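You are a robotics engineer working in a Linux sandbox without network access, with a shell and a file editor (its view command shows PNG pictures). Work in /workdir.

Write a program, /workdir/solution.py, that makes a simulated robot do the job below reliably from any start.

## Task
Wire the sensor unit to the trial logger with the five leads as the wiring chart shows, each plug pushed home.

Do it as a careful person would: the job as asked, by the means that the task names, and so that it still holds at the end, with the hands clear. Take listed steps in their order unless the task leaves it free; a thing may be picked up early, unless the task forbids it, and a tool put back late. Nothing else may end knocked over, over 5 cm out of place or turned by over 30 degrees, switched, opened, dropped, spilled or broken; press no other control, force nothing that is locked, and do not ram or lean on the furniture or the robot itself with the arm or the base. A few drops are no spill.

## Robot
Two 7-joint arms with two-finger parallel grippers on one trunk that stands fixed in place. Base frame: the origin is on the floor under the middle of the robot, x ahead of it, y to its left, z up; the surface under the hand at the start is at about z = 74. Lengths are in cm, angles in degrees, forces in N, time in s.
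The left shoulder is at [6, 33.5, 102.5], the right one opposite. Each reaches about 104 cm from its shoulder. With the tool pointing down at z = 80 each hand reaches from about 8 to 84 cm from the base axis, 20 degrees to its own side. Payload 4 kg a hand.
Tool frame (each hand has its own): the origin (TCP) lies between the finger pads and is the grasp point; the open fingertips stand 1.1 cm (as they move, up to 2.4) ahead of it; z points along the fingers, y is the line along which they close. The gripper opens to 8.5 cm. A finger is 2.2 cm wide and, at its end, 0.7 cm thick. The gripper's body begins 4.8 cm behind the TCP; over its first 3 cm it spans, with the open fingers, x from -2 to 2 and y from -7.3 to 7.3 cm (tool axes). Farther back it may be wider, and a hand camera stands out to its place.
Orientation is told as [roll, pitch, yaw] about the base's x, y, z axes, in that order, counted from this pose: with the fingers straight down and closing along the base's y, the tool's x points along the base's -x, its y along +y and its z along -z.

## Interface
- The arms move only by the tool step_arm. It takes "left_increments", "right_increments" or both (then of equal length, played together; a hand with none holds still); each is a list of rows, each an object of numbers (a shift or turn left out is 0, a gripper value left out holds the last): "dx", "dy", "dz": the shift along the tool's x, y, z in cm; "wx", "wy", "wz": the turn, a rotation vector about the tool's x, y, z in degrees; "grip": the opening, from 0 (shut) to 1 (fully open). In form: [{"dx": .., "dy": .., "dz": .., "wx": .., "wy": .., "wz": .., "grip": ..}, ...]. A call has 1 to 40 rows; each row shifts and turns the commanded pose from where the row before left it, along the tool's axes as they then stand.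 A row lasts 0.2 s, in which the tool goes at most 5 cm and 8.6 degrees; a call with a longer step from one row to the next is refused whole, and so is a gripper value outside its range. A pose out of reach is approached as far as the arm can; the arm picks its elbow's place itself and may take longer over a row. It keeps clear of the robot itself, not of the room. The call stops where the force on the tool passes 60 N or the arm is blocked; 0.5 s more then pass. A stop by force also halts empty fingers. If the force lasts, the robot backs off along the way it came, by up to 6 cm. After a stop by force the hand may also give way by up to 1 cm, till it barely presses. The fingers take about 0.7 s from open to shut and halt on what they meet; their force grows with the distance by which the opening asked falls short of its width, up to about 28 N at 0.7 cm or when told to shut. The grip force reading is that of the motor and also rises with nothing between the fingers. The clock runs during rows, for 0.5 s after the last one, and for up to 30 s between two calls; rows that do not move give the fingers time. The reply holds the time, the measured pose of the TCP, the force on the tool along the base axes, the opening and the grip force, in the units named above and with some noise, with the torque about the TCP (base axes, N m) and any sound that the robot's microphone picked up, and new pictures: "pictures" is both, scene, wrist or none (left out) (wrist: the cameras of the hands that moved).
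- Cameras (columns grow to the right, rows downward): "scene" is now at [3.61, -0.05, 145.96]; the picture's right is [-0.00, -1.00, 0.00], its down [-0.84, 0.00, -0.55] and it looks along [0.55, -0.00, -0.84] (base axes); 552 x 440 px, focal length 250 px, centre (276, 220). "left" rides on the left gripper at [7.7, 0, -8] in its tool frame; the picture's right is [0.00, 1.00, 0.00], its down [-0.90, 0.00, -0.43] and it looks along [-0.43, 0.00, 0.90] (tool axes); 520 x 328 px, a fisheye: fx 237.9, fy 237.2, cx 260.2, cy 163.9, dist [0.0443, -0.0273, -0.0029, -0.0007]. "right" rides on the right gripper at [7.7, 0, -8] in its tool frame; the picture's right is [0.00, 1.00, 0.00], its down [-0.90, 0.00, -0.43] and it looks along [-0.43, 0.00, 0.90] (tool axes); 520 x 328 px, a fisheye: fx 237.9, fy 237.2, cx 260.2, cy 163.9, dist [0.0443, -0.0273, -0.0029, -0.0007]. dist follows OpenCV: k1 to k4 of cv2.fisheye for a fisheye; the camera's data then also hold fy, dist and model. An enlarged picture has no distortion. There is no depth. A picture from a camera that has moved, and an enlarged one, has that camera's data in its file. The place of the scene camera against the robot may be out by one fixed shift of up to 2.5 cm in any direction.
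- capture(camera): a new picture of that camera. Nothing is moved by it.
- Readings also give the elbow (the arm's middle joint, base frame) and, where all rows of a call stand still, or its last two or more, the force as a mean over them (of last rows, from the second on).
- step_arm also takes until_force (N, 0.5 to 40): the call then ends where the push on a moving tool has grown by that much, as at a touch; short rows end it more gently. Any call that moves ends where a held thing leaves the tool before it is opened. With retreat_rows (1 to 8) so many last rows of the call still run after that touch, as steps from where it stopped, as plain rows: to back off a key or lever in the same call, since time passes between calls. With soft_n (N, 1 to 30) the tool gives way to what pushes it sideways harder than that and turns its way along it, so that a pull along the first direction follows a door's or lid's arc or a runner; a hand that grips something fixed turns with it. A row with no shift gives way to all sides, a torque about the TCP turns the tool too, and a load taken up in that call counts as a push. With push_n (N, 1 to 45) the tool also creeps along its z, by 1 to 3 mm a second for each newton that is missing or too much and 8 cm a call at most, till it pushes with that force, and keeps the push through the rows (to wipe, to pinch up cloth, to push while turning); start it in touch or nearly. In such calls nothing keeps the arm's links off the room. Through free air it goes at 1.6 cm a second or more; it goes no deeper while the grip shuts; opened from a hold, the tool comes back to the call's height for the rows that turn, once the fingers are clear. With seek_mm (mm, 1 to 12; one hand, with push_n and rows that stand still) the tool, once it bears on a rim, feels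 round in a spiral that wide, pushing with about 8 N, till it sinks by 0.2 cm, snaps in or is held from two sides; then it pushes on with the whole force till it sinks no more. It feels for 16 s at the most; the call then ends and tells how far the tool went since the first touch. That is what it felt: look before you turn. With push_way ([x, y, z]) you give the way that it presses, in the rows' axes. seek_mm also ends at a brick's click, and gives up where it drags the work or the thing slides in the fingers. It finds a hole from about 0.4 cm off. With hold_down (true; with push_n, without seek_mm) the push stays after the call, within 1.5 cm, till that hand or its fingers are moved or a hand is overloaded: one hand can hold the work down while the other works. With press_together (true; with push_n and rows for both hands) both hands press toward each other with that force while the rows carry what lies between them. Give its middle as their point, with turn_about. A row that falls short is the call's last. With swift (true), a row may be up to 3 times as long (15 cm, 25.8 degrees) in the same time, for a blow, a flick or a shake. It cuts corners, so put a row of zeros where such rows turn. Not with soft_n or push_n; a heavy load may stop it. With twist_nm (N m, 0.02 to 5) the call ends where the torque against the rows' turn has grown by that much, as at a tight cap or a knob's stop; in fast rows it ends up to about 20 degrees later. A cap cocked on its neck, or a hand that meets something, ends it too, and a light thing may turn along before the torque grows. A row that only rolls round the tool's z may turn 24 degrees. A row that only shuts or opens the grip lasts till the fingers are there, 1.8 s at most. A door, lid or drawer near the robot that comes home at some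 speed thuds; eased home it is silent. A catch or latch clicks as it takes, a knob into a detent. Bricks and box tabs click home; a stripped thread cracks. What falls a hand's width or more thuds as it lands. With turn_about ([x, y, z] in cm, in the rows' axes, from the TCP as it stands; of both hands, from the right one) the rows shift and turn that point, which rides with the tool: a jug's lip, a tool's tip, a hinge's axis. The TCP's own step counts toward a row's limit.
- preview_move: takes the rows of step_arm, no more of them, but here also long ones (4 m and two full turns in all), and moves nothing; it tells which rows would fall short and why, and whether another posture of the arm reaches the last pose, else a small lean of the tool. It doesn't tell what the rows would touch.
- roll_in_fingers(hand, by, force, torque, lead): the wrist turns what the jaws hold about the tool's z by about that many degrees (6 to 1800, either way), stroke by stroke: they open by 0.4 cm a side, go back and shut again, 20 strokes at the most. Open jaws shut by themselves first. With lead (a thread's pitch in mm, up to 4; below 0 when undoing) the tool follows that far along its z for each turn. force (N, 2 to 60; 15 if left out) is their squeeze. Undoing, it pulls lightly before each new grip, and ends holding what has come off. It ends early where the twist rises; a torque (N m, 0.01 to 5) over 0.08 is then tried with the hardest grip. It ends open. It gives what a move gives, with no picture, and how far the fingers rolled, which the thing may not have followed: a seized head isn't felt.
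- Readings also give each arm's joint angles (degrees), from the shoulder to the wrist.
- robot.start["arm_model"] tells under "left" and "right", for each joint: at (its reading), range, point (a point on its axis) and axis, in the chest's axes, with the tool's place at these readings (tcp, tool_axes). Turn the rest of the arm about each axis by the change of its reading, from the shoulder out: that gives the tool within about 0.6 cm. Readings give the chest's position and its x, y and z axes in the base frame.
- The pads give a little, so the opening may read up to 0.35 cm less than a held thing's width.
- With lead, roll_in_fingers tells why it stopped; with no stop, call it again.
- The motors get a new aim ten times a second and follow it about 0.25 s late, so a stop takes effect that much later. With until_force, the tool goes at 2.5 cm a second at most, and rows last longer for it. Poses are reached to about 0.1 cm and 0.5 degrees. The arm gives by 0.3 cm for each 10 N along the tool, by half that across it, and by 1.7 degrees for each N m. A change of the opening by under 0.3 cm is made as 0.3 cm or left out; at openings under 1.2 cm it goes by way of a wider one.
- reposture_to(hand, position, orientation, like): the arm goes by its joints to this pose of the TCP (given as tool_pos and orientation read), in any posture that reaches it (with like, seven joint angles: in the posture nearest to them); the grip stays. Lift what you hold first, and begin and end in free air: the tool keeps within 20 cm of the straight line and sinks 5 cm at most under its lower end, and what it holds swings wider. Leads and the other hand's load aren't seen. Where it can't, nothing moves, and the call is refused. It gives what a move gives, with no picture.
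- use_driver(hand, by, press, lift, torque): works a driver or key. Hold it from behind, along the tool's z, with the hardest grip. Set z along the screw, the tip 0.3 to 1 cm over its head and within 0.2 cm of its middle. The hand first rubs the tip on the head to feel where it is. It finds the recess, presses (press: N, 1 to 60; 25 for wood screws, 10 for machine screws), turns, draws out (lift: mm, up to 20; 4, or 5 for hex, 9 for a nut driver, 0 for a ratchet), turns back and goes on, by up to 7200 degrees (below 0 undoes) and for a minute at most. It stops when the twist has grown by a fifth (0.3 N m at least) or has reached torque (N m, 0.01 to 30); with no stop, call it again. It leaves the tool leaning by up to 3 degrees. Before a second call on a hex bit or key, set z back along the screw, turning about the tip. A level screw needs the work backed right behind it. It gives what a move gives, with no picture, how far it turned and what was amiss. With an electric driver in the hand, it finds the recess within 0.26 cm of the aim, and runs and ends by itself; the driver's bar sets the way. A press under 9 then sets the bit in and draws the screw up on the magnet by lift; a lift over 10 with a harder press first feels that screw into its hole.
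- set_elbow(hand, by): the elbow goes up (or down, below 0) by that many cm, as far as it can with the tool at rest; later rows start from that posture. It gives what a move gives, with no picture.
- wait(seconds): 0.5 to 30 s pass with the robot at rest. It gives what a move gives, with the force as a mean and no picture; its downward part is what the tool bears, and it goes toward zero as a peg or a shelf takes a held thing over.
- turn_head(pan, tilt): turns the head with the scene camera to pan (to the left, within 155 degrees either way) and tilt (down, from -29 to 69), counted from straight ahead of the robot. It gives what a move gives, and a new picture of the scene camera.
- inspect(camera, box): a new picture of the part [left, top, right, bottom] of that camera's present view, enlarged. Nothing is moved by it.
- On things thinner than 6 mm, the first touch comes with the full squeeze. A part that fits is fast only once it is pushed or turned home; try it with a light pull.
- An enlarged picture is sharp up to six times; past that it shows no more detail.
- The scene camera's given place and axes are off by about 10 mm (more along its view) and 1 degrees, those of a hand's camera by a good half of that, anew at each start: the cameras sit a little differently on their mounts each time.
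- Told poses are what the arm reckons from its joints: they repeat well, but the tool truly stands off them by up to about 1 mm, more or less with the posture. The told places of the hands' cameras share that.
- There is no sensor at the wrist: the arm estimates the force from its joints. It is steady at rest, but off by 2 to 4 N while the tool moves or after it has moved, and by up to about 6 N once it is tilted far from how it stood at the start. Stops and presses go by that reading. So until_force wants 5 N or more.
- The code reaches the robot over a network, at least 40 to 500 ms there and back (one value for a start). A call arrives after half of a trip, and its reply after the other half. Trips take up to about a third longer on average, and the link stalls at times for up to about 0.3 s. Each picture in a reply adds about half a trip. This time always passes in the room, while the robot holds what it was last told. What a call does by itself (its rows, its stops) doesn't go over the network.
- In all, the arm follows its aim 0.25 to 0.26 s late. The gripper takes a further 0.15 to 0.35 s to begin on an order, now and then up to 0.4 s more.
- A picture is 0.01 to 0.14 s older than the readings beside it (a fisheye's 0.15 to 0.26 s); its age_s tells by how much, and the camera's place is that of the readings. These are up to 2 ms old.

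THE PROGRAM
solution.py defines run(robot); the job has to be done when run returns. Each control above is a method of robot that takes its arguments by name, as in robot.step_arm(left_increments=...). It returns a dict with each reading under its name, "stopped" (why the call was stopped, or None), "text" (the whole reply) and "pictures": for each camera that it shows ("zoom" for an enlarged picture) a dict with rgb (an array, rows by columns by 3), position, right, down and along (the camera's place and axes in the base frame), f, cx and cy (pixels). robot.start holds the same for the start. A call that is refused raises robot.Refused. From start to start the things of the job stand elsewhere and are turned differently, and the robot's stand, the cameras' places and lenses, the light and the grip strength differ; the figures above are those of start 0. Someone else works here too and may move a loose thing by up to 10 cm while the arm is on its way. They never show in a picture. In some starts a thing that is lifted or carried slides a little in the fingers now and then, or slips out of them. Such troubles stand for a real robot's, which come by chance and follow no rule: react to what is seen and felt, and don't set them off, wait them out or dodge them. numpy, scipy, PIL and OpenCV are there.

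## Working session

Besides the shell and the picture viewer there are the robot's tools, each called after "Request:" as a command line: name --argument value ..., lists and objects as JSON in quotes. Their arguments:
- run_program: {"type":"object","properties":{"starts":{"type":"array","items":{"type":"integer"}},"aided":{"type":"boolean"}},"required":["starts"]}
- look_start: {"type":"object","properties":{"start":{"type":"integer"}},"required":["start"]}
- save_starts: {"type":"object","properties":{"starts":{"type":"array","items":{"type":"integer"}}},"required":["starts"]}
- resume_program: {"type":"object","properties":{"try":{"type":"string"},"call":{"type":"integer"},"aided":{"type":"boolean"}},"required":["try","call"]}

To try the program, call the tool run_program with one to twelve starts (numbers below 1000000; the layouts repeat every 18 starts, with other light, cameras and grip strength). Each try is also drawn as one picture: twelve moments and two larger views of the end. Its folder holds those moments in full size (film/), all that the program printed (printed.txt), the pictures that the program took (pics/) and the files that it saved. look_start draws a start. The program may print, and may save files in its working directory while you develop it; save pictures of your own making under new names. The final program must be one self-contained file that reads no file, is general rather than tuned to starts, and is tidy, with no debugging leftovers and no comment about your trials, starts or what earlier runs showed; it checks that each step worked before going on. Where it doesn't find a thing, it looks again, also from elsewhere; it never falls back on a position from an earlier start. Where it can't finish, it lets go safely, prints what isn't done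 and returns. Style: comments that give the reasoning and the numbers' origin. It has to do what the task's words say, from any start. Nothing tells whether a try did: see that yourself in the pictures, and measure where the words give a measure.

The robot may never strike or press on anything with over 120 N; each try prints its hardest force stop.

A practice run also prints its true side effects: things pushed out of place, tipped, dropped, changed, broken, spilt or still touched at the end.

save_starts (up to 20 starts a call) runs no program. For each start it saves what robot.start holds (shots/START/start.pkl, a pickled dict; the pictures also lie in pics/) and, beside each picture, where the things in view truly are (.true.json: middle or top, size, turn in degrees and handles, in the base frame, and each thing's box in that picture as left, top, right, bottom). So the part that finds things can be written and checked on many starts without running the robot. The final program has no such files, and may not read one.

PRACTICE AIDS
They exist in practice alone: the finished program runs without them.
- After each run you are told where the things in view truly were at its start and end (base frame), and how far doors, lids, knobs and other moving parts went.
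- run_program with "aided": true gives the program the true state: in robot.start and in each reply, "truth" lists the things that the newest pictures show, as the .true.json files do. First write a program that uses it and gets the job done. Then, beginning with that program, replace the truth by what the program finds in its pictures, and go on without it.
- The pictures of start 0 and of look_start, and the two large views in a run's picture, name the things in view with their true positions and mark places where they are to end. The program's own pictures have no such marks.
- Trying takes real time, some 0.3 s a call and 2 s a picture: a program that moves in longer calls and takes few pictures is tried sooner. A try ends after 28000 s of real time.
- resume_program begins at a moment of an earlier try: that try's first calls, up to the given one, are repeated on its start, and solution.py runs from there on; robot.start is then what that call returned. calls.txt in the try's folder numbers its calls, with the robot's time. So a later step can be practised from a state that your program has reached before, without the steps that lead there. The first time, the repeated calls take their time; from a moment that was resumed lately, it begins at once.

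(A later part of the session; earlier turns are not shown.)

```bash
cd /workdir && cat src/p8_hands.py
```

```text
# ---------------------------------------------------------------------------
# What the hands do
# ---------------------------------------------------------------------------
class Hands(Bench):
    # --- Taking a plug -------------------------------------------------------------------------
    def sight_plug(self, arm, plug):
        """The plug's exact pose, from the hand over it."""
        picture = arm.picture()
        table = self.table_from([picture], Plan(plug.middle, 0, (9, 9), 0.08))
        near = [found for found in table.plugs(plug.colour, 0.6)
                if level_distance(found.middle, plug.middle) < 2.5 and found.axis @ plug.axis > 0.9]
        if not near:
            raise Trouble(f"the {plug.colour} plug is no longer there")
        across = np.cross(UP, near[0].axis)
        plug, seen = fit_plug([picture], near[0], [0.25 * near[0].axis, 0.2 * across, 0.04 * UP], [4 * UP, across])
        if seen < 0.5:
            raise Trouble(f"the {plug.colour} plug does not lie flat")
        return Plug(plug.colour, plug.middle, plug.axis * [1, 1, 0])

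    def take(self, arm, route, held, plug):
        """Closes the fingers on a plug, and returns the pose in which they did."""
        high, over, _ = way_down(pose_holding(held, plug))
        arm.swing(route, high)
        arm.go(over, opening=5.5)
        grasp = pose_holding(held, self.sight_plug(arm, plug))
        arm.grip(opening_for(held))
        arm.go(shifted(grasp, 5 * UP))
        arm.move(grasp, stride=1.0, until_force=12)
        if arm.pose[2] > grasp[2] + 0.45:
            raise Trouble("the fingers came down on something")
        arm.grip(0)
        self.check_grip(arm, held)
        return grasp

    @staticmethod
    def check_grip(arm, held):
        """A cord that is caught along with the barrel shows, too: it adds 0.36 cm."""
        if abs(arm.read("width") - width_of(held)) > 0.22:
            raise Trouble(f"the {held.colour} plug is not in the fingers")

    def measure_hold(self, arm, held, picture, doubt):
        """The held plug in the tool frame. The pads let it turn and slide only in their own plane.
        The camera lies in that plane, where a turn hardly shows but for the tip: so a turn counts
        only if it fits clearly better than none and is larger than `doubt` degrees."""
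        self.check_grip(arm, held)
        plug, pad = arm.in_room(held), arm.axes[:, 1]
        up = np.cross(pad, plug.axis)
        (slid, seen_slid), (turned, seen_turned) = (
            fit_plug([picture], plug, [along * plug.axis, lift * up, 0.15 * pad], [tilt * pad, 1.5 * up], PIVOT)
            for along, lift, tilt in ((0.35, 0.01, 1.0), (0.6, 0.15, 10.0)))
        if max(seen_slid, seen_turned) < 0.6:
            raise Trouble(f"the {held.colour} plug sits askew in the fingers")
        has_turned = seen_turned > seen_slid + 0.06 and (abs(turned.axis @ up) > np.radians(doubt) or seen_slid < 0.7)
        return arm.in_tool(turned if has_turned else slid)

    @staticmethod
    def lay_down(arm, route, grasp):
        arm.swing(route, way_down(grasp)[0])
        arm.move(shifted(grasp, 0.3 * UP), stride=1.0, until_force=12)

    # --- Plugging in ---------------------------------------------------------------------------
    def ways_in(self, arm, held, which):
        """Postures in front of the plug's socket, as (cost, posture, settings for way_in). The hand
        comes square to the row, between its neighbours; it may turn further where none are in."""
        index = self.chart[held.colour][which]
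        hemmed = any(abs(self.chart[colour][k] - index) == 1 for colour, k in self.plugged if k == which)
        found = []
        for skew, (back, lean) in itertools.product((0, -10, 10) if hemmed else (0, -20, 20), ((9, 0), (7, 20))):
            settings = self.boxes[which].yaw - 90 + skew, back, lean
            postures, cost = arm.linkage.postures(way_in(held, self.socket(held.colour, which), *settings))
            found += [(c + abs(skew) * (0.5 + hemmed) + lean / 5, posture, settings) for c, posture in zip(cost, postures)]
        return found

    def plan_plugging(self, plug, which, tether, ways, leans=tuple(LEANS)):
        """The best way to bring a plug to its socket, or None. `ways` keeps the ways in between calls."""
        pairs = []
        for arm, lean in itertools.product(self.arms, leans):
            held = leaning_hold(plug.colour, lean)
            grasp = pose_holding(held, plug)
            if self.fits(grasp, opening_for(held)):
                for pick, pick_cost in zip(*arm.linkage.postures(way_down(grasp))):
                    if (arm, lean) not in ways:
                        ways[arm, lean] = self.ways_in(arm, held, which)
                    for put_cost, put, settings in ways[arm, lean]:
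                        strain = LEANS[lean] + pick_cost + put_cost
                        pairs.append((strain + travel_cost(arm.posture, pick) + 2 * travel_cost(pick, put),
                                      strain, arm, held, pick, put, settings))
        plans = []
        for _, strain, arm, held, pick, put, settings in sorted(pairs, key=first)[:12]:
            (fetch_cost, fetch), (carry_cost, carry) = self.route(arm, arm.posture, pick), self.route(arm, pick, put, tether)
            if fetch and carry:
                plans.append(Plugging(strain + fetch_cost + 2 * carry_cost, arm, held, fetch, carry, settings))
                if len(plans) == 3:
                    break
        return min(plans, key=first, default=None)

    def enter_socket(self, arm, held, which, turn):
        """From in front of the socket until the pin stands in it. Returns its depth."""
        self.check_grip(arm, held)
        picture = self.sight_box(arm, which)
        for tilts in ((0, 5, -5), (0, 5, 10, -5, -10)):
            arm.go(upright_pose(held, self.socket(held.colour, which) + 0.9 * UP, turn))
            close = arm.picture(CLOSE_UP)
            # Here the pin mirrors the box, and the ring's rim can pass for its tip. A miss is
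            # therefore felt out: 5 degrees move the tip by 0.5 cm, about the width of the hole.
            held = self.measure_hold(arm, held, close, doubt=10)
            self.refine_box(which, [picture, close], arm.mount)
            socket = self.socket(held.colour, which)
            for guess in (tilted(held, tilt) for tilt in tilts):
                arm.go(upright_pose(guess, socket + 0.6 * UP, turn))
                # The pin goes in freely for 1 cm and then meets the socket's spring.
                arm.move(upright_pose(guess, socket - 1.7 * UP, turn), stride=0.3, until_force=8)
                depth = socket[2] - arm.in_room(guess).at(TIP)[2]
                if depth > 0.7:
                    return depth
                arm.move(shifted(arm.pose, 1.2 * UP))
                self.check_grip(arm, held)
        raise Trouble(f"the {held.colour} plug did not find its socket")

    @staticmethod
    def push(arm, distance, turn):
        """Straight down past the spring, which takes about 30 N, and lets go. At that force the
        arm gives by 2 cm and the fingers would run forward by 0.5 cm. Returns whether the plug
        was heard to snap home."""
        arm.move(shifted(arm.pose, -(distance + 2.0) * UP + 0.5 * heading(turn)), stride=1.5)
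        snapped = "snap" in arm.reply["text"]
        for _ in range(3):
            force = arm.read("contact_force")[2]
            if force > 8:
                arm.move(shifted(arm.pose, (force - 4) / 13 * (UP - 0.2 * heading(turn))))
        arm.grip(RELEASE_OPENING)
        arm.move(drawn_back(arm.pose, 5), stride=1.5)
        return snapped

    @staticmethod
    def rake(arm, socket, turn, start, end):
        """Draws the fingertips over the box on both sides of a plug, from `start` to `end` cm in
        front of it. That pulls out a cord which is pinched under the barrel."""
        begin, finish = (corner_pose(socket + ahead * heading(turn), turn, arm.pose[4]) for ahead in (start, end))
        arm.go(shifted(begin, 4 * UP), stride=1.5)
        arm.move(begin, stride=0.5, until_force=8)
        arm.move(finish, stride=0.5, until_force=14)
        arm.move(shifted(arm.pose, 4 * UP), stride=1.0)

    def see_home(self, arm, colour, which, turn, snapped):
        """With the hand just drawn back from a plug: measures it, and presses it again until it is
        home. For that the fingers shut round the sleeve and bear on the barrel's shoulder, where
        they cannot slip. A plug that stands proud by a cord's thickness has one under it."""
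        socket, rakes = self.socket(colour, which), itertools.cycle(((-0.5, 2.2), (1.2, -1.5)))
        for presses_left in range(5, -1, -1):
            picture = arm.picture(CLOSE_UP)
            if self.chart[colour][which] in dict(sight_rings(picture, self.boxes[which])):
                del self.plugged[colour, which]
                raise Trouble(f"the {colour} plug is not in its socket")
            rise = measure_rise(picture, colour, socket)           # good to 0.1 cm
            self.plugged[colour, which] = snapped if rise is None else rise < (0.25 if snapped else 0.12)
            if self.plugged[colour, which] or not presses_left:
                return
            if rise is not None and rise < 0.7:
                self.rake(arm, socket, turn, *next(rakes))
            rise = 1.0 if rise is None else rise
            arm.go(corner_pose(socket + (BARREL_LENGTH + rise + 0.3) * UP, turn, arm.pose[4]), stride=1.5)
            arm.grip(0.5)
            snapped = self.push(arm, rise + 1.3, turn)

    def leave_socket(self, arm, held, which, settings):
        arm.move(shifted(arm.pose, 2 * UP), way_in(held, self.socket(held.colour, which), *settings)[0])

    def plug_in(self, plug, which, plan):
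        _, arm, held, fetch, carry, settings = plan
        grasp = self.take(arm, fetch, held, plug)
        way_back = []
        try:
            arm.go(shifted(grasp, 4 * UP), stride=2.0)
            held = self.measure_hold(arm, held, arm.picture(CLOSE_UP), doubt=0)
            arm.go(way_down(grasp)[0])
            way_back = carry[:-1] + fetch[-1:]
            arm.swing(carry, way_in(held, self.socket(plug.colour, which), *settings)[0])
            depth = self.enter_socket(arm, held, which, settings[0])
        except Trouble:
            if way_back and self.gap(arm.pose[:3]) < 3:
                self.leave_socket(arm, held, which, settings)
            if arm.read("width") > 0.2:
                self.lay_down(arm, way_back, grasp)
            raise
        self.plugged[plug.colour, which] = False
        try:
            self.see_home(arm, plug.colour, which, settings[0], self.push(arm, PIN_LENGTH - depth, settings[0]))
        finally:
            self.leave_socket(arm, held, which, settings)

    def reach_socket(self, colour, which):
        """Brings an empty hand before a socket; returns the arm, a hold and the settings for way_in."""
        plans = []
        for arm, lean in itertools.product(self.arms, LEANS):
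            held = leaning_hold(colour, lean)
            for cost, posture, settings in sorted(self.ways_in(arm, held, which), key=first)[:3]:
                travel, route = self.route(arm, arm.posture, posture)
                plans.append((cost + LEANS[lean] + travel, arm, held, route, settings))
        _, arm, held, route, settings = min(plans, key=first, default=[None] * 5)
        if not route:
            raise Trouble(f"no arm reaches the {colour} plug's socket")
        arm.grip(RELEASE_OPENING)
        arm.swing(route, way_in(held, self.socket(colour, which), *settings)[0])
        self.sight_box(arm, which)
        return arm, held, settings

    def revisit(self, colour, which):
        arm, held, settings = self.reach_socket(colour, which)
        try:
            arm.go(drawn_back(upright_pose(held, self.socket(colour, which) - PIN_LENGTH * UP, settings[0]), 5))
            self.see_home(arm, colour, which, settings[0], False)
        finally:
            self.leave_socket(arm, held, which, settings)

    def unplug(self, colour, which, places):
        """Draws a plug out again and lays it at the first of the places that the arm can reach."""
        arm, held, settings = self.reach_socket(colour, which)
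        for place in places:
            drop = pose_holding(held, place)
            route = self.fits(drop, opening_for(held)) and self.route_to(arm, way_down(drop))[1]
            if route:
                break
        else:
            raise Trouble(f"there is no place to lay the {colour} plug")
        seated = upright_pose(held, self.socket(colour, which) - PIN_LENGTH * UP, settings[0])
        try:
            arm.go(drawn_back(seated, 5), seated, stride=1.5)
            arm.grip(0)
            self.check_grip(arm, held)
            arm.go(shifted(seated, (PIN_LENGTH + 1.5) * UP), stride=0.5)
            del self.plugged[colour, which]
        except Trouble:
            arm.grip(RELEASE_OPENING)
            raise
        finally:
            self.leave_socket(arm, held, which, settings)
        self.lay_down(arm, route, drop)

    # --- Shifting things on the table ----------------------------------------------------------
    def plan_shift(self, plug, goal):
        """The best way to move a plug to `goal` as (cost, arm, hold, route), or None."""
        for holds in shifting_holds(plug.colour):
            plans = []
            for held in holds:
                grasp = pose_holding(held, plug)
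                way = way_down(grasp) + way_across(grasp, pose_holding(held, goal))
                if all(self.fits(pose, opening_for(held), 0.05)
                       for a, b in itertools.pairwise(way) for pose in between(a, b, 2, 15)):
                    for arm in self.arms:
                        cost, route = self.route_to(arm, way + [shifted(way[-1], 11 * UP)])
                        if route:
                            plans.append((cost, arm, held, route))
            if plans:
                return min(plans, key=first)
        return None

    def shift(self, plug, goal, plan):
        """It stops at 8 N: a cord that has caught on a box would turn it at about that pull."""
        _, arm, held, route = plan
        grasp = self.take(arm, route, held, plug)
        arm.move(*way_across(grasp, pose_holding(held, goal)), stride=1.5, until_force=8)
        arm.move(np.r_[arm.pose[:2], grasp[2] + 0.1, arm.pose[3:]], stride=1.0, until_force=8)

    def move_both(self, shifts, count):
        """Shifts each hand by its own vector, both together, in so many rows."""
        reply = self.robot.step_arm(**{
            f"{arm.hand}_increments": [dict(zip(("dx", "dy", "dz"), (shift @ arm.axes / count).tolist()))] * count
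            for arm, shift in zip(self.arms, shifts)})
        for arm in self.arms:
            arm.reply = reply

    def carry_box(self, which, goal):
        """The box is wider than a hand opens, so both hands clamp it between their fingertips, lift
        it over the cord and set it down with its middle at `goal`. The hand on the box's own side
        of the bench reaches behind it."""
        box = self.boxes[which]
        back, turn = heading(box.yaw + 90), box.yaw - 90
        sides = [1, -1] if which == 0 else [-1, 1]
        for arm, side in sorted(zip(self.arms, sides), key=lambda pair: -pair[1]):
            # The fingers end 0.5 cm short of FINGER_END when they are 6 cm apart.
            corner = [side * FINGER_HALF_WIDTH, 0, FINGER_END - 0.5]
            touches = [pose_with(corner, box.point(0, side * (BOX_HALF_WIDTH + 0.6), -2), turn, side * lean)
                       for lean in (15, 22)]
            _, route, touch = min(((*self.route_to(arm, [shifted(t, 11 * UP), t, shifted(t, goal - box.middle)]), t)
                                   for t in touches), key=first)
            if not route:
                raise Trouble(f"the {arm.hand} hand does not reach the box")
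            arm.grip(6.0)
            arm.swing(route, shifted(touch, 11 * UP))
            arm.go(touch, stride=1.0, until_force=10)
        outward = np.outer(sides, back)
        idle = np.array([arm.read("contact_force") for arm in self.arms])
        # The box weighs about 25 N and the fingers' friction is 0.6; each arm gives by 0.06 cm a newton.
        squeezed, force = 0.0, -10.0
        while force < 32 and squeezed < 4.5:
            step = 0.04 * (38 - force)
            self.move_both(-step * outward, 8)
            squeezed += step
            force = np.mean([(arm.read("contact_force") - rest) @ way for arm, rest, way in zip(self.arms, idle, outward)])
        if force > 25:
            for shift in (2.2 * UP, goal - box.middle + 1.5 * back, -1.5 * back, -2.2 * UP):
                self.move_both([shift, shift], 10)
            self.boxes[which] = box.moved(goal, box.yaw)
        self.move_both((squeezed + 0.5) * outward, 10)
        self.move_both([11 * UP] * 2, 6)
```

```bash
cd /workdir && cat src/p9_job.py
```

```text
# ---------------------------------------------------------------------------
# The order of work
# ---------------------------------------------------------------------------
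class Job(Hands):
    def __init__(self, robot):
        super().__init__(robot)
        self.attempts = Counter()
        self.field = None                          # the places at which plugs may be laid
        self.stands = {}                           # box index: where it stood before it was first lifted

    # --- Finding room for a plug ---------------------------------------------------------------
    def mark_field(self):
        """The leads lie on the table, so it reaches at least as far as they do."""
        plugs = np.array([plug.middle for colour in COLOURS for plug in self.table.plugs(colour)[:2]] + [self.middle])
        (near, right, _), (_, left, _) = plugs.min(0), plugs.max(0)
        self.field = corners_of(np.arange(near + 3, self.middle[0] - BOX_HALF_WIDTH, 1.5),
                                np.arange(right - 3, left + 3, 1.5), [self.height + BARREL_RADIUS])

    def has_room(self, plug, spare):
        held = leaning_hold(plug.colour, 50.0)
        return self.fits(pose_holding(held, plug), opening_for(held) + 2 * spare)

    def is_crowded(self, plug):
        return self.table.crowding(plug) > 0.08    # cm^2, which is 0.2 cm of a cord

    def hindrance(self, plug, socket):
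        """A cost for how a lead's second plug will fare while the first goes to that socket. The cord
        turns it away from the socket and drags it nearer, perhaps against a box."""
        away = (plug.middle - socket) * [1, 1, 0]
        drag = max(0, np.linalg.norm(away) - SLACK_REACH)
        left = Plug(plug.colour, plug.middle - drag * unit(away), unit(away) + (0.3 if drag else 1) * plug.axis)
        snags = self.gap(np.linspace(plug.middle, left.at(-3), 6)).min() < 2.5
        return drag / 2 + 40 * (not self.has_room(left, 1)) + 100 * snags

    def clear_places(self, colour, anchor, nearest, farthest, cost_of):
        """The best places for a plug, well apart, that leave room for the fingers. The cord comes
        from `anchor`; it is stiff, so it has to stay nearly in line or it would turn the plug back."""
        room, places, kept = self.table.room(colour), [], []
        for middle, bend in itertools.product(self.field, (-24, -12, 0, 12, 24)):
            if nearest < level_distance(middle, anchor) < farthest:
                place = Plug(colour, middle, heading(azimuth_of(middle - anchor) + bend))
                short = np.maximum(0, [3.5, 3.5, 1.5] - self.table.along(room, place.at([-2, 0, 3.5])))
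                if short[:2].max() < 1.3 and self.gap(place.at([-2, TIP])).min() > 4:
                    places.append((0.3 * abs(bend) + 6 * short.sum() + cost_of(place), place))
        for cost, place in sorted(places, key=first):
            if cost < np.inf and len(kept) < 14 and all(level_distance(place.at(3), other.at(3)) > 3 for other in kept):
                kept.append(place)
        return kept

    def try_shift(self, plug, places):
        """Moves a plug to the first of the places to which a hand can bring it."""
        for place in places:
            plan = self.plan_shift(plug, place)
            if plan:
                self.shift(plug, place, plan)
                return True
        return False

    # --- Things to do with a lead; each returns whether it was possible -------------------------
    def tether(self, lead, which):
        """Where the cord of the plug for that box comes from."""
        other = lead.plugs.get(1 - which)
        return other.middle if other else self.socket(lead.colour, 1 - which) + 5 * UP

    def try_plugging(self, lead, which, plan):
        self.plug_in(lead.plugs[which], which, plan)
        return True

    def try_laying_anew(self, lead, which):
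        """Moves a plug to a near place from which it can well be plugged in."""
        plug, anchor, socket = lead.plugs[which], self.tether(lead, which), self.socket(lead.colour, 1 - which)
        both = len(lead.plugs) == 2
        # A cord on the table is not shortened, as it would buckle toward the boxes.
        reach = ((min(level_distance(plug.middle, anchor), LEAD_LENGTH - 2) - 1, LEAD_LENGTH + 3) if both
                 else (SLACK_REACH - 12, SLACK_REACH + 1))

        def cost_of(place):
            distance = level_distance(place.middle, plug.middle)
            if not 3 < distance < 30 or not self.has_room(place, 2):
                return np.inf
            # The arms take best what points sideways.
            return (distance + 0.1 * abs(abs(azimuth_of(place.axis)) - 90)
                    + (self.hindrance(place, socket) / 2 if both else 0.5 * max(0, 28 - level_distance(place.middle, anchor))))

        ways = {}
        plans = ((self.plan_plugging(place, which, anchor, ways, (50.0, 60.0)), place)
                 for place in self.clear_places(lead.colour, anchor, *reach, cost_of))
        return self.try_shift(plug, (place for rank, (plan, place) in enumerate(plans)
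                                     if plan and plan.cost < HANDY - 35 + 6 * rank))

    def try_drawing(self, lead):
        """Swings the rearmost plug of a cord that runs under a box to the front, round the box's foot
        (2 cm in from its walls). The cord either comes out or is left snug against the foot."""
        box = self.boxes[lead.under]
        other, plug = sorted(lead.plugs.values(), key=lambda plug: box.local(plug.middle)[1])
        outward = np.sign(box.local(plug.middle)[0] - box.local(other.middle)[0])
        foot = box.point(outward * (BOX_HALF_LENGTH - 2), 2 - BOX_HALF_WIDTH)
        reach = max(level_distance(plug.middle, foot), 11)
        if box.distance(other.middle) > 7:         # then it can be dragged a little, to take up the slack
            reach = max(reach, LEAD_LENGTH + 1 - level_distance(other.middle, foot))

        def cost_of(place):
            right, back, _ = box.local(place.middle) - box.local(foot)
            return abs(np.degrees(np.arctan2(-back, outward * right)) - 35) / 2 if back < -6 else np.inf

        return self.try_shift(plug, self.clear_places(lead.colour, foot, reach - 0.5, reach + 1.5, cost_of))

    def try_lifting(self, lead):
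        box = self.stands.setdefault(lead.under, self.boxes[lead.under])
        self.carry_box(lead.under, box.point(0, SET_BACK))
        return True

    def try_searching(self, _):
        self.look_closer()
        return True

    def try_dragging(self, lead, which):
        """Draws a lead along by 15 cm or more, to bring its other plug out into view."""
        plug = lead.plugs[which]
        return self.try_shift(plug, self.clear_places(lead.colour, plug.at(-20), 35, 45, lambda place: -self.gap(place.middle)))

    def try_unplugging(self, lead, which):
        """The same for a lead whose one plug is in."""
        socket = self.socket(lead.colour, which)
        self.unplug(lead.colour, which, self.clear_places(lead.colour, socket, 32, 48, lambda place: -self.gap(place.middle)))
        return True

    # --- What comes next -----------------------------------------------------------------------
    def sight_lead(self, colour):
        """A cord under a box is freed while the boxes are still bare, and a begun lead is finished.
        Then those on top go first, so that none is dragged along, and of these the one nearest the
        robot, which makes room for laying the others anew."""
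        free = [which for which in (0, 1) if (colour, which) not in self.plugged]
        leftward = self.boxes[0].middle - self.boxes[1].middle
        plugs = sorted(self.loose_plugs(colour)[:len(free)], key=lambda plug: -plug.middle @ leftward)
        lateness, under = 0 if len(free) == 1 else 600, None
        if len(plugs) == 2:
            cord = self.table.trace(*plugs)
            under = None if colour in self.unpinned else self.table.pinned(cord)
            if under is None:
                self.unpinned.add(colour)
            lateness = 100 + 200 * self.table.is_covered(colour, cord) - self.gap(cord).mean() if under is None else -200
        setbacks = sum(count for (_, other, *_), count in self.attempts.items() if other == colour)
        return Lead(lateness + 80 * max(0, setbacks - 7), colour, dict(zip(free, plugs)), under)

    def options(self, lead):
        """What might be done with a lead, as (cost, action, its arguments after the lead). Each earlier
        attempt at an action adds 30 to its cost."""
        colour, plugs = lead.colour, lead.plugs
        begun = [which for which in (0, 1) if (colour, which) in self.plugged]
        if lead.under is not None:
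            behind = max(self.boxes[lead.under].local(plug.middle)[1] for plug in plugs.values()) > -BOX_HALF_WIDTH - 2
            return [(-50 if behind else 0, self.try_drawing, ()), (10, self.try_lifting, ())]
        if len(plugs) + len(begun) < 2:
            return ([(0, self.try_searching, ())] + [(10, self.try_dragging, (which,)) for which in plugs]
                    + [(10, self.try_unplugging, (which,)) for which in begun])
        options = []
        for which, plug in plugs.items():
            other = plugs.get(1 - which)
            awkward = self.is_crowded(plug) or not self.has_room(plug, 0)
            hindrance = self.hindrance(plug, self.socket(colour, 1 - which)) if other else 0
            options.append((38 - 8 * awkward - hindrance / 20, self.try_laying_anew, (which,)))
            plan = self.plan_plugging(plug, which, self.tether(lead, which), {})
            if plan:
                cost = (plan.cost / 20 + 70 * (plan.cost > HANDY) + 120 * self.is_crowded(plug)
                        + (self.hindrance(other, self.socket(colour, which)) if other else 0))
                options.append((cost, self.try_plugging, (which, plan)))
        return options

    def advance(self, lead):
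        """Does the best thing that is possible with a lead and has not failed five times."""
        options = []
        for cost, action, arguments in self.options(lead):
            key = action.__name__, lead.colour, *arguments[:1]
            if self.attempts[key] < 5:
                options.append((cost + 30 * self.attempts[key], key, action, arguments))
        for _, key, action, arguments in sorted(options, key=first):
            self.attempts[key] += 1
            if action(lead, *arguments):
                return True
        return False

    def recheck(self):
        """Later work may have tugged at a plug. The head measures them all to about 0.2 cm, and a hand
        goes to see one that is in doubt. Returns whether there was such a one."""
        for which, box in enumerate(self.boxes):
            picture = self.head.enlarge(box.corners(2))
            for colour in [colour for colour, k in self.plugged if k == which]:
                rise = measure_rise(picture, colour, self.socket(colour, which))
                allowed = 1 if self.plugged[colour, which] else 3
                doubtful = rise is None or abs(rise) > 0.22 or not self.plugged[colour, which]
                if doubtful and self.attempts["revisit", which, colour] < allowed:
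                    self.attempts["revisit", which, colour] += 1
                    self.revisit(colour, which)
                    return True
        return False

    def step(self):
        """Does one thing; returns False when nothing is left that can be done."""
        leads = [self.sight_lead(colour) for colour in COLOURS if not {(colour, 0), (colour, 1)} <= set(self.plugged)]
        return any(self.advance(lead) for lead in sorted(leads, key=first)) or self.recheck()

    def withdraw(self):
        """Lets go, and takes both arms out of the head's view; the one nearer the robot goes first."""
        for arm in sorted(self.arms, key=lambda arm: arm.pose[0]):
            if arm.read("finger_force") > 2:
                arm.grip(arm.read("width") + 1.2)
            if not arm.is_at(arm.rest_pose):
                self.rest(arm)

    def attempt(self, action, *arguments):
        """The action's result, or None if it went wrong. Either way the hands end up clear."""
        try:
            return action(*arguments)
        except (Trouble, self.robot.Refused) as trouble:
            print(f"Setback: {trouble}.")
            return None
        finally:
            self.withdraw()

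    def work(self):
        for arm in self.arms:                      # out to the side at the height at which they start
            arm.move(np.r_[arm.rest_pose[0] - 6, arm.side * 45, arm.pose[2:]])
        self.withdraw()
        # The head's picture spans 83 degrees: from the top of the chart to the table's near edge.
        for pan, tilt in ((0, 52), (0, 52), (8, 47), (-8, 56)):
            if self.chart is None:
                self.attempt(self.survey, pan, tilt)
        if self.chart is None:
            return
        self.mark_field()
        while self.attempt(self.step) is not False:
            glimpsed = self.glimpsed
            self.look()

    def report(self):
        if self.chart is None:
            print("Not done: the boxes and the wiring chart could not be made out, so no lead is in.")
            return
        for colour, (which, name) in itertools.product(COLOURS, enumerate(("sensor unit", "trial logger"))):
            if not self.plugged.get((colour, which)):
                print(f"Not done: the {colour} lead is not {'home in' if (colour, which) in self.plugged else 'in'} the {name}.")


def run(robot):
    job = Job(robot)
    try:
        job.work()
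    finally:
        job.report()
```

```bash
cd /workdir && cat src/p5_arm.py src/p6_table.py
```

```text
# ---------------------------------------------------------------------------
# The arms. A pose is [x, y, z, turn, lean]: `turn` is the azimuth of the camera's side of the
# hand, and `lean` tilts the fingers from straight down toward that side. They always close level.
# ---------------------------------------------------------------------------
FULL_OPENING = 8.5
FINGER_END, FINGER_HALF_WIDTH = 2.35, 1.1          # tool z and x of the nearly shut fingers' corners
CAMERA, CAMERA_AXIS = np.array([7.7, 0.0, -8.0]), np.array([-0.43, 0.0, 0.90])
# Beside the table and out of the head's view. With the elbow outward and the wrist bent this way,
# the joints are mid-range at both the table and the sockets. The two arms' angles are the same.
REST_POSE, REST_JOINTS = np.array([42.0, 54.0, 102.0, 115.0, 28.0]), np.array([-46, 28, -50, 93, -135, -86, 48])


def tool_axes(turn, lean):
    x, z = heading(turn, lean), heading(turn, lean - 90)
    return np.stack([x, np.cross(z, x), z], 1)


def pose_with(tool_point, place, turn, lean):
    """The pose that brings a point of the tool frame to a place."""
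    return np.r_[place - tool_axes(turn, lean) @ tool_point, turn, lean]


def shifted(pose, shift):
    return pose + np.r_[shift, 0, 0]


def viewing_pose(place, turn, lean, distance):
    return pose_with(CAMERA + distance * CAMERA_AXIS, place, turn, lean)


def hand_shape(opening, fine=True):
    """Points on the hand in the tool frame. Pads, linkage, body, wrist and camera are taken as
    tapering blocks: middle x, half x, z and half y at one end, z and half y at the other."""
    w = opening / 2
    blocks = ((0, 1.1, FINGER_END, w + 0.7, 1.2, w + 0.7), (0, 1.1, 1.2, w + 1.8, -1.7, w + 3.0),
              (0, 1.3, -1.7, w + 3.0, -6.4, 6.4 + w / 4), (0, 2.0, -4.8, 4.0, -8.0, 6.0), (0, 4.0, -8.0, 4.0, -14.0, 4.0),
              (8.3, 1.4, -7.8, 1.4, -10.6, 1.4), (4.0, 3.5, -13.0, 4.5, -18.0, 4.5), (0, 5.5, -20.0, 5.5, -36.0, 5.5))
    grid = ((-1, 0, 1), np.linspace(-1, 1, 5), np.linspace(0, 1, 4)) if fine else ((-1, 1), (-1, 1), (0, 1))
    u, v, t = np.array(list(itertools.product(*grid))).T
    return np.vstack([np.c_[x + half_x * u, v * (y0 + t * (y1 - y0)), z0 + t * (z1 - z0)]
                      for x, half_x, z0, y0, z1, y1 in blocks])


def between(start, goal, stride, swing):
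    """Poses from after `start` to `goal`, at most `stride` cm and `swing` degrees apart."""
    change = goal - start
    count = max(np.linalg.norm(change[:3]) / stride, np.linalg.norm(change[3:]) / swing, 1)
    return np.linspace(start, goal, int(np.ceil(count)) + 1)[1:]


class Linkage:
    """The arm's kinematics, for many postures (rows of seven joint angles) at once. The robot
    picks its own elbow along rows and can run into a joint's end on long ways, so postures are
    chosen here, and long ways are gone by the joints."""

    def __init__(self, model, chest):
        self.zero, self.limits = np.array(model["at"]), np.array(model["range"])
        self.points, self.axes = np.array(model["point"]) + chest, unit(model["axis"])
        self.tcp, self.tool = np.array(model["tcp"]) + chest, np.array(model["tool_axes"]).T

    def forward(self, postures):
        """The tool's place and axes, and the joints' places and axes."""
        turn, shift = np.tile(np.eye(3), (len(postures), 1, 1)), np.zeros((len(postures), 3))
        points, axes = [], []
        for point, axis, angles in zip(self.points, self.axes, np.radians(postures - self.zero).T):
            points.append(turn @ point + shift)
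            axes.append(turn @ axis)
            turn = turn @ Rotation.from_rotvec(angles[:, None] * axis).as_matrix()
            shift = points[-1] - turn @ point
        return turn @ self.tcp + shift, turn @ self.tool, np.stack(points, 1), np.stack(axes, 1)

    def solve(self, postures, pose, rounds):
        """The nearest postures with the tool at a pose, and which of them got there."""
        goal = tool_axes(*pose[3:])
        for _ in range(rounds):
            tcp, tool, points, axes = self.forward(postures)
            # 30 cm, the hand's length, count as much as one radian.
            error = np.c_[(pose[:3] - tcp) / 30, Rotation.from_matrix(goal @ tool.transpose(0, 2, 1)).as_rotvec()]
            slopes = np.concatenate([np.cross(axes, tcp[:, None] - points) / 30, axes], 2)
            step = slopes @ np.linalg.solve(slopes.transpose(0, 2, 1) @ slopes + 1e-3 * np.eye(6), error[..., None])
            postures = postures + np.degrees(step[..., 0] / np.maximum(np.abs(step).max(1) / 0.6, 1))
        return postures, np.abs(error).max(1) < 0.01

    def strain(self, postures):
        """A cost for being near a joint's end, a stretched wrist or shoulder (where small moves
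        of the tool swing the whole arm), the head, or the cords on the table."""
        room = np.minimum(postures - self.limits[:, 0], self.limits[:, 1] - postures)
        room[:, 3] = np.minimum(room[:, 3] - 8, 2.5 * (self.limits[3, 1] - postures[:, 3]))
        elbow = self.forward(postures)[2][:, 3]
        room = np.c_[room, 2 * (np.hypot(elbow[:, 0], elbow[:, 1]) - 25), elbow[:, 2] - 95].min(1)
        stretch = np.maximum(0, 25 - np.abs(postures[:, [1, 5]])).sum(1)
        flipped = postures[:, 1] < 0
        return np.where(room < 4, np.inf, np.maximum(0, 30 - room) ** 2 / 10 + stretch + 30 * flipped)

    def postures(self, way):
        """Postures at the first pose from which rows can lead through the others, with their cost."""
        seeds = np.random.default_rng(0).uniform([-120, 5, -120, 30, -180, -110, -180],
                                                 [120, 100, 120, 140, 180, 110, 180], (160, 7))
        first, there = self.solve(seeds, way[0], 22)
        first = wrap(first[there])
        first = first[np.isfinite(self.strain(first))] if len(first) else first
        if len(first) == 0:
            return first, np.zeros(0)
        postures, cost = first, self.strain(first)
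        for pose in np.vstack([between(a, b, 5, 8) for a, b in itertools.pairwise(way)]):
            postures, there = self.solve(postures, pose, 4)
            cost = np.where(there, np.maximum(cost, self.strain(postures)), np.inf)
        kept = []
        for k in np.argsort(cost)[:np.isfinite(cost).sum()]:
            if all(np.abs(first[k] - first[other]).max() > 15 for other in kept):
                kept.append(k)
        return first[kept], cost[kept]


class Arm:
    def __init__(self, robot, hand):
        self.robot, self.hand, self.side = robot, hand, SIDE[hand]
        self.rest_pose = REST_POSE * [1, self.side, 1, self.side, 1]
        self.linkage = Linkage(robot.start["arm_model"][hand], robot.start["chest position"])
        self.mount = np.zeros(6)
        self.reply = robot.start

    def read(self, name):
        return np.array(self.reply[f"{self.hand}_{name}"])

    @property
    def posture(self):
        return self.read("joint angles")

    @property
    def axes(self):
        return Rotation.from_euler("xyz", self.read("orientation"), degrees=True).as_matrix() * [-1, 1, -1]

    @property
    def pose(self):
        axes = self.axes
        return np.r_[self.read("tool_pos"), azimuth_of(axes[:, 1]) + 90, np.degrees(np.arctan2(axes[2, 0], -axes[2, 2]))]

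    def in_room(self, plug):
        """A plug that is given in the tool frame, in the base frame."""
        return Plug(plug.colour, self.read("tool_pos") + self.axes @ plug.middle, self.axes @ plug.axis)

    def in_tool(self, plug):
        return Plug(plug.colour, (plug.middle - self.read("tool_pos")) @ self.axes, plug.axis @ self.axes)

    def play(self, rows, **options):
        self.reply = self.robot.step_arm(**{f"{self.hand}_increments": rows}, **options)

    def follow(self, frames, opening=None, **options):
        """Goes by rows through (place, axes) pairs; returns whether the arm was stopped on the way."""
        rows = []
        for (place, axes), (new_place, new_axes) in itertools.pairwise([(self.read("tool_pos"), self.axes), *frames]):
            step = np.r_[(new_place - place) @ axes, Rotation.from_matrix(axes.T @ new_axes).as_rotvec(degrees=True)]
            rows.append(dict(zip(("dx", "dy", "dz", "wx", "wy", "wz"), step.tolist())))
        if opening is not None:
            rows[0]["grip"] = opening / FULL_OPENING
        for first in range(0, len(rows), 40):
            self.play(rows[first:first + 40], **options)
            if self.reply["stopped"]:
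                return True
        return False

    def move(self, *way, stride=4.0, **options):
        """Goes straight through the poses; returns whether the arm was stopped on the way."""
        poses = [self.pose]
        askew = Rotation.from_matrix(tool_axes(*poses[0][3:]).T @ self.axes).as_rotvec()
        for goal in way:
            poses += list(between(poses[-1], np.r_[goal[:3], poses[-1][3] + wrap(goal[3] - poses[-1][3]), goal[4]], stride, 6.0))
        # A swing that was cut short leaves the fingers out of level; that is undone by 2 degrees a row.
        count = int(np.degrees(np.linalg.norm(askew)) / 2)
        level = [(poses[0][:3], tool_axes(*poses[0][3:]) @ Rotation.from_rotvec(askew * k / (count + 1)).as_matrix())
                 for k in range(count, 0, -1)]
        return self.follow(level + [(pose[:3], tool_axes(*pose[3:])) for pose in poses[1:]], **options)

    def is_at(self, pose):
        return np.linalg.norm(self.pose[:3] - pose[:3]) < 1.2 and np.abs(wrap(self.pose - pose)[3:]).max() < 4

    def go(self, *way, **options):
        """A move through free air, which has to arrive."""
        if self.move(*way, **options) or not self.is_at(way[-1]):
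            raise Trouble(f"the {self.hand} arm did not get where it was sent")

    def reposture(self, place, axes, posture):
        """Returns whether the robot found a way."""
        angles = Rotation.from_matrix(axes * [-1, 1, -1]).as_euler("xyz", degrees=True)
        with suppress(self.robot.Refused):
            self.reply = self.robot.reposture_to(hand=self.hand, position=place.tolist(),
                                                 orientation=angles.tolist(), like=posture.tolist())
            return True
        return False

    def swing(self, postures, pose):
        """A long move by the joints, through the postures to the pose. It goes in legs on which the
        tool keeps near a straight line, as the robot would otherwise make detours of its own. A
        leg that the robot refuses is halved, or else gone by rows."""
        for posture in postures:
            path = np.linspace(self.posture, posture, 13)
            places, axes, _, _ = self.linkage.forward(path)
            if posture is postures[-1]:
                places[-1], axes[-1] = pose[:3], tool_axes(*pose[3:])
            here = 0
            while here < 12:
                far = max(k for k in range(here + 1, 13)
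                          if distance_to_segment(places[here:k + 1], places[here], places[k]).max() < 12
                          and places[here:k + 1, 2].min() > places[[here, k], 2].min() - 3)
                for goal in sorted({far, (here + far + 1) // 2}, reverse=True):
                    if self.reposture(places[goal], axes[goal], path[goal]):
                        break
                else:
                    count = int(np.abs(path[goal] - self.posture).sum() / 3) + 2
                    self.follow(zip(*self.linkage.forward(np.linspace(self.posture, path[goal], count))[:2]))
                if self.reply["stopped"]:
                    raise Trouble(f"the {self.hand} arm was stopped on its way")
                here = goal
        if not self.is_at(pose):
            self.go(pose)

    def grip(self, opening):
        self.play([{"grip": opening / FULL_OPENING}])
        return float(self.read("width"))

    def picture(self, box=None):
        """A picture from the hand's camera, or an enlarged part. Its place is that of the latest
        readings while the picture is a quarter second older, so the arm first comes to rest."""
        self.play([{}])
        if box is None:
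            return Picture(self.robot.capture(camera=self.hand)["pictures"][self.hand], self.mount)
        return Picture(self.robot.inspect(camera=self.hand, box=box)["pictures"]["zoom"], self.mount)


class Head:
    def __init__(self, robot, pan, tilt):
        self.robot, self.mount = robot, np.zeros(6)
        self.whole = robot.turn_head(pan=pan, tilt=tilt)["pictures"]["scene"]

    def enlarge(self, points):
        """A new, enlarged picture that takes in all the points."""
        whole = Picture(self.whole, self.mount)
        pixels = whole.project(np.reshape(points, (-1, 3)))
        size = np.array(whole.rgb.shape[1::-1])
        half = size / 2 * np.clip((np.ptp(pixels, axis=0) / size).max(), 1 / 6, 1)
        middle = np.clip((pixels.min(0) + pixels.max(0)) / 2, half, size - half)
        box = [int(v) for v in np.r_[middle - half, middle + half]]
        return Picture(self.robot.inspect(camera="scene", box=box)["pictures"]["zoom"], self.mount)


# ---------------------------------------------------------------------------
# What is where on the bench
# ---------------------------------------------------------------------------
def corners_of(xs, ys, zs):
    return np.array(list(itertools.product(xs, ys, zs)), float)


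def solve_sightings(sightings, boxes, mount, mount_spread, box_spread):
    """The camera's mount and the boxes' poses that explain ring sightings, each given as (picture,
    box index, socket index, pixel). Also gives the median miss in pixels."""
    def unpack(x):
        return (mount + x[:6] * mount_spread,
                [b.moved(b.middle + d[:3], b.yaw + d[3]) for b, d in zip(boxes, x[6:].reshape(-1, 4) * box_spread)])

    def misses(x):
        trial, moved = unpack(x)
        return np.array([picture.remounted(trial).project(moved[which].socket(index)) - pixel
                         for picture, which, index, pixel in sightings])

    def residuals(x):
        miss = misses(x).ravel() / 0.4             # rings are found to about 0.4 px
        return np.r_[miss / (1 + (miss / 2) ** 2) ** 0.25, x]

    x = least_squares(residuals, np.zeros(6 + 4 * len(boxes))).x
    return *unpack(x), float(np.median(np.linalg.norm(misses(x), axis=1)))


class Table:
    """The table top as some pictures show it, redrawn level at the height of lying plugs."""

    def __init__(self, pictures, plan, boxes, standing):
        self.plan, self.boxes, self.eye = plan, boxes, pictures[0].position
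        rgb, seen = plan.draw(pictures)
        self.behind_box = [self.shadow_of(box.corners(0.15)) for box in boxes]
        self.open = seen & ~np.any(self.behind_box, 0)
        near_boxes = np.min([box.distance(plan.points[::4, ::4]) for box in boxes], 0) < 45
        sample = rgb[::4, ::4][self.open[::4, ::4] & near_boxes]
        brightness = sample.sum(1)
        self.colour = np.median(sample[brightness > 0.6 * np.percentile(brightness, 75)], 0)
        # Shadows are soft, so the table's brightness round about tells how much light a cell gets.
        light = rgb.sum(2) / self.colour.sum()
        bare = np.float32(self.open & (np.abs(light - 0.87) < 0.37))
        shade = (blur(light * bare, 1.5 / plan.step) + 0.02) / (blur(bare, 1.5 / plan.step) + 0.02)
        self.maps = colour_maps(rgb, self.colour * shade[..., None])
        for socket in standing:                    # plugs that are in are no longer looked for
            seen &= ~self.shadow_of(socket + corners_of((-1.2, 1.2), (-1.2, 1.2), (0, 4.5)))
        for values in self.maps.values():
            values *= seen
        self.maps["red"] *= ~self.behind_box[0]
        for hidden in self.behind_box:
            self.maps["white"] *= ~hidden
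            self.maps["black"] *= ~hidden

    def shadow_of(self, points):
        """The cells that a convex thing hides from the camera."""
        rays = points - self.eye
        ground = self.eye + rays * ((self.plan.middle[2] - self.eye[2]) / np.minimum(rays[:, 2:], -0.5))
        mask = np.zeros(self.plan.points.shape[:2], np.uint8)
        return cv2.fillConvexPoly(mask, cv2.convexHull(np.round(self.plan.cell(ground)).astype(np.int32)), 1) > 0

    def plugs(self, colour, least=0.68):
        return [plug for score, plug in find_plugs(self.plan, self.maps, colour) if score > least]

    def crowding(self, plug):
        """The area (cm^2) of other leads where the fingers come down beside the barrel."""
        along, across = np.meshgrid(np.arange(-2.4, 0.6, 0.1), np.arange(-2.2, 2.21, 0.1))
        points = plug.at(along) + across[..., None] * unit(np.cross(UP, plug.axis))
        others = np.max([self.maps[colour] for colour in COLOURS if colour != plug.colour], 0)
        values = cv2.remap(others, self.plan.cell(points).astype(np.float32), None, cv2.INTER_LINEAR)
        return float(values[(values > 0.4) & (np.abs(across) > 0.6)].sum() * 0.01)

    def trace(self, first, second):
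        """The cord between two plugs: the cheapest path, where its own colour is cheap, and other
        cords and the boxes, which may hide it, cost less than bare table."""
        own = self.maps[first.colour]
        cover = np.max([self.maps[colour] for colour in COLOURS] + self.behind_box, 0)
        cost = cv2.resize(1 + (1 - blur(own, 0.6)) ** 2 * (30 - 20 * cover), None, fx=0.5, fy=0.5,
                          interpolation=cv2.INTER_AREA)
        index = np.arange(cost.size).reshape(cost.shape)
        pairs = [(index[:, :-1], index[:, 1:], 1), (index[:-1], index[1:], 1),
                 (index[:-1, :-1], index[1:, 1:], 1.41), (index[:-1, 1:], index[1:, :-1], 1.41)]
        a, b = (np.concatenate([pair[k].ravel() for pair in pairs]) for k in (0, 1))
        lengths = np.concatenate([np.full(pair[0].size, pair[2]) for pair in pairs])
        graph = csr_matrix(((cost.flat[a] + cost.flat[b]) * lengths, (a, b)), (cost.size,) * 2)
        cells = (self.plan.cell([first.at(-3.0), second.at(-3.0)])[:, ::-1] / 2).astype(int)
        start, node = np.ravel_multi_index(cells.T, cost.shape, mode="clip")
        before = dijkstra(graph, directed=False, indices=start, return_predecessors=True)[1]
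        path = [node]
        while path[-1] != start:
            path.append(before[path[-1]])
        return self.plan.place(2 * np.array(np.unravel_index(path[::-1], cost.shape)[::-1]).T + 0.5)

    def along(self, image, points):
        return cv2.remap(image, self.plan.cell(points)[None].astype(np.float32), None, cv2.INTER_LINEAR)[0]

    def covered(self, colour, cord):
        """How many cm of a cord lie under each other lead."""
        gone = self.along(cv2.dilate(self.maps[colour], np.ones((2, 2))), cord) < 0.3
        return {other: 2 * self.plan.step * float(self.along(self.maps[other], cord)[gone].sum())
                for other in COLOURS if other != colour}

    def room(self, colour):
        """For each cell, how far it is from the nearest other lead."""
        others = np.max([self.maps[other] for other in COLOURS if other != colour], 0)
        return cv2.distanceTransform((others < 0.5).astype(np.uint8), cv2.DIST_L2, 5) * self.plan.step

    def pinned(self, cord):
        """The index of the box that stands over the cord, if any. One that only lies along a wall
        or just under it does not count: the feet stand farther in."""
        return next((k for k, box in enumerate(self.boxes) if box.distance(cord + 1.7 * UP).min() < -0.8), None)
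```

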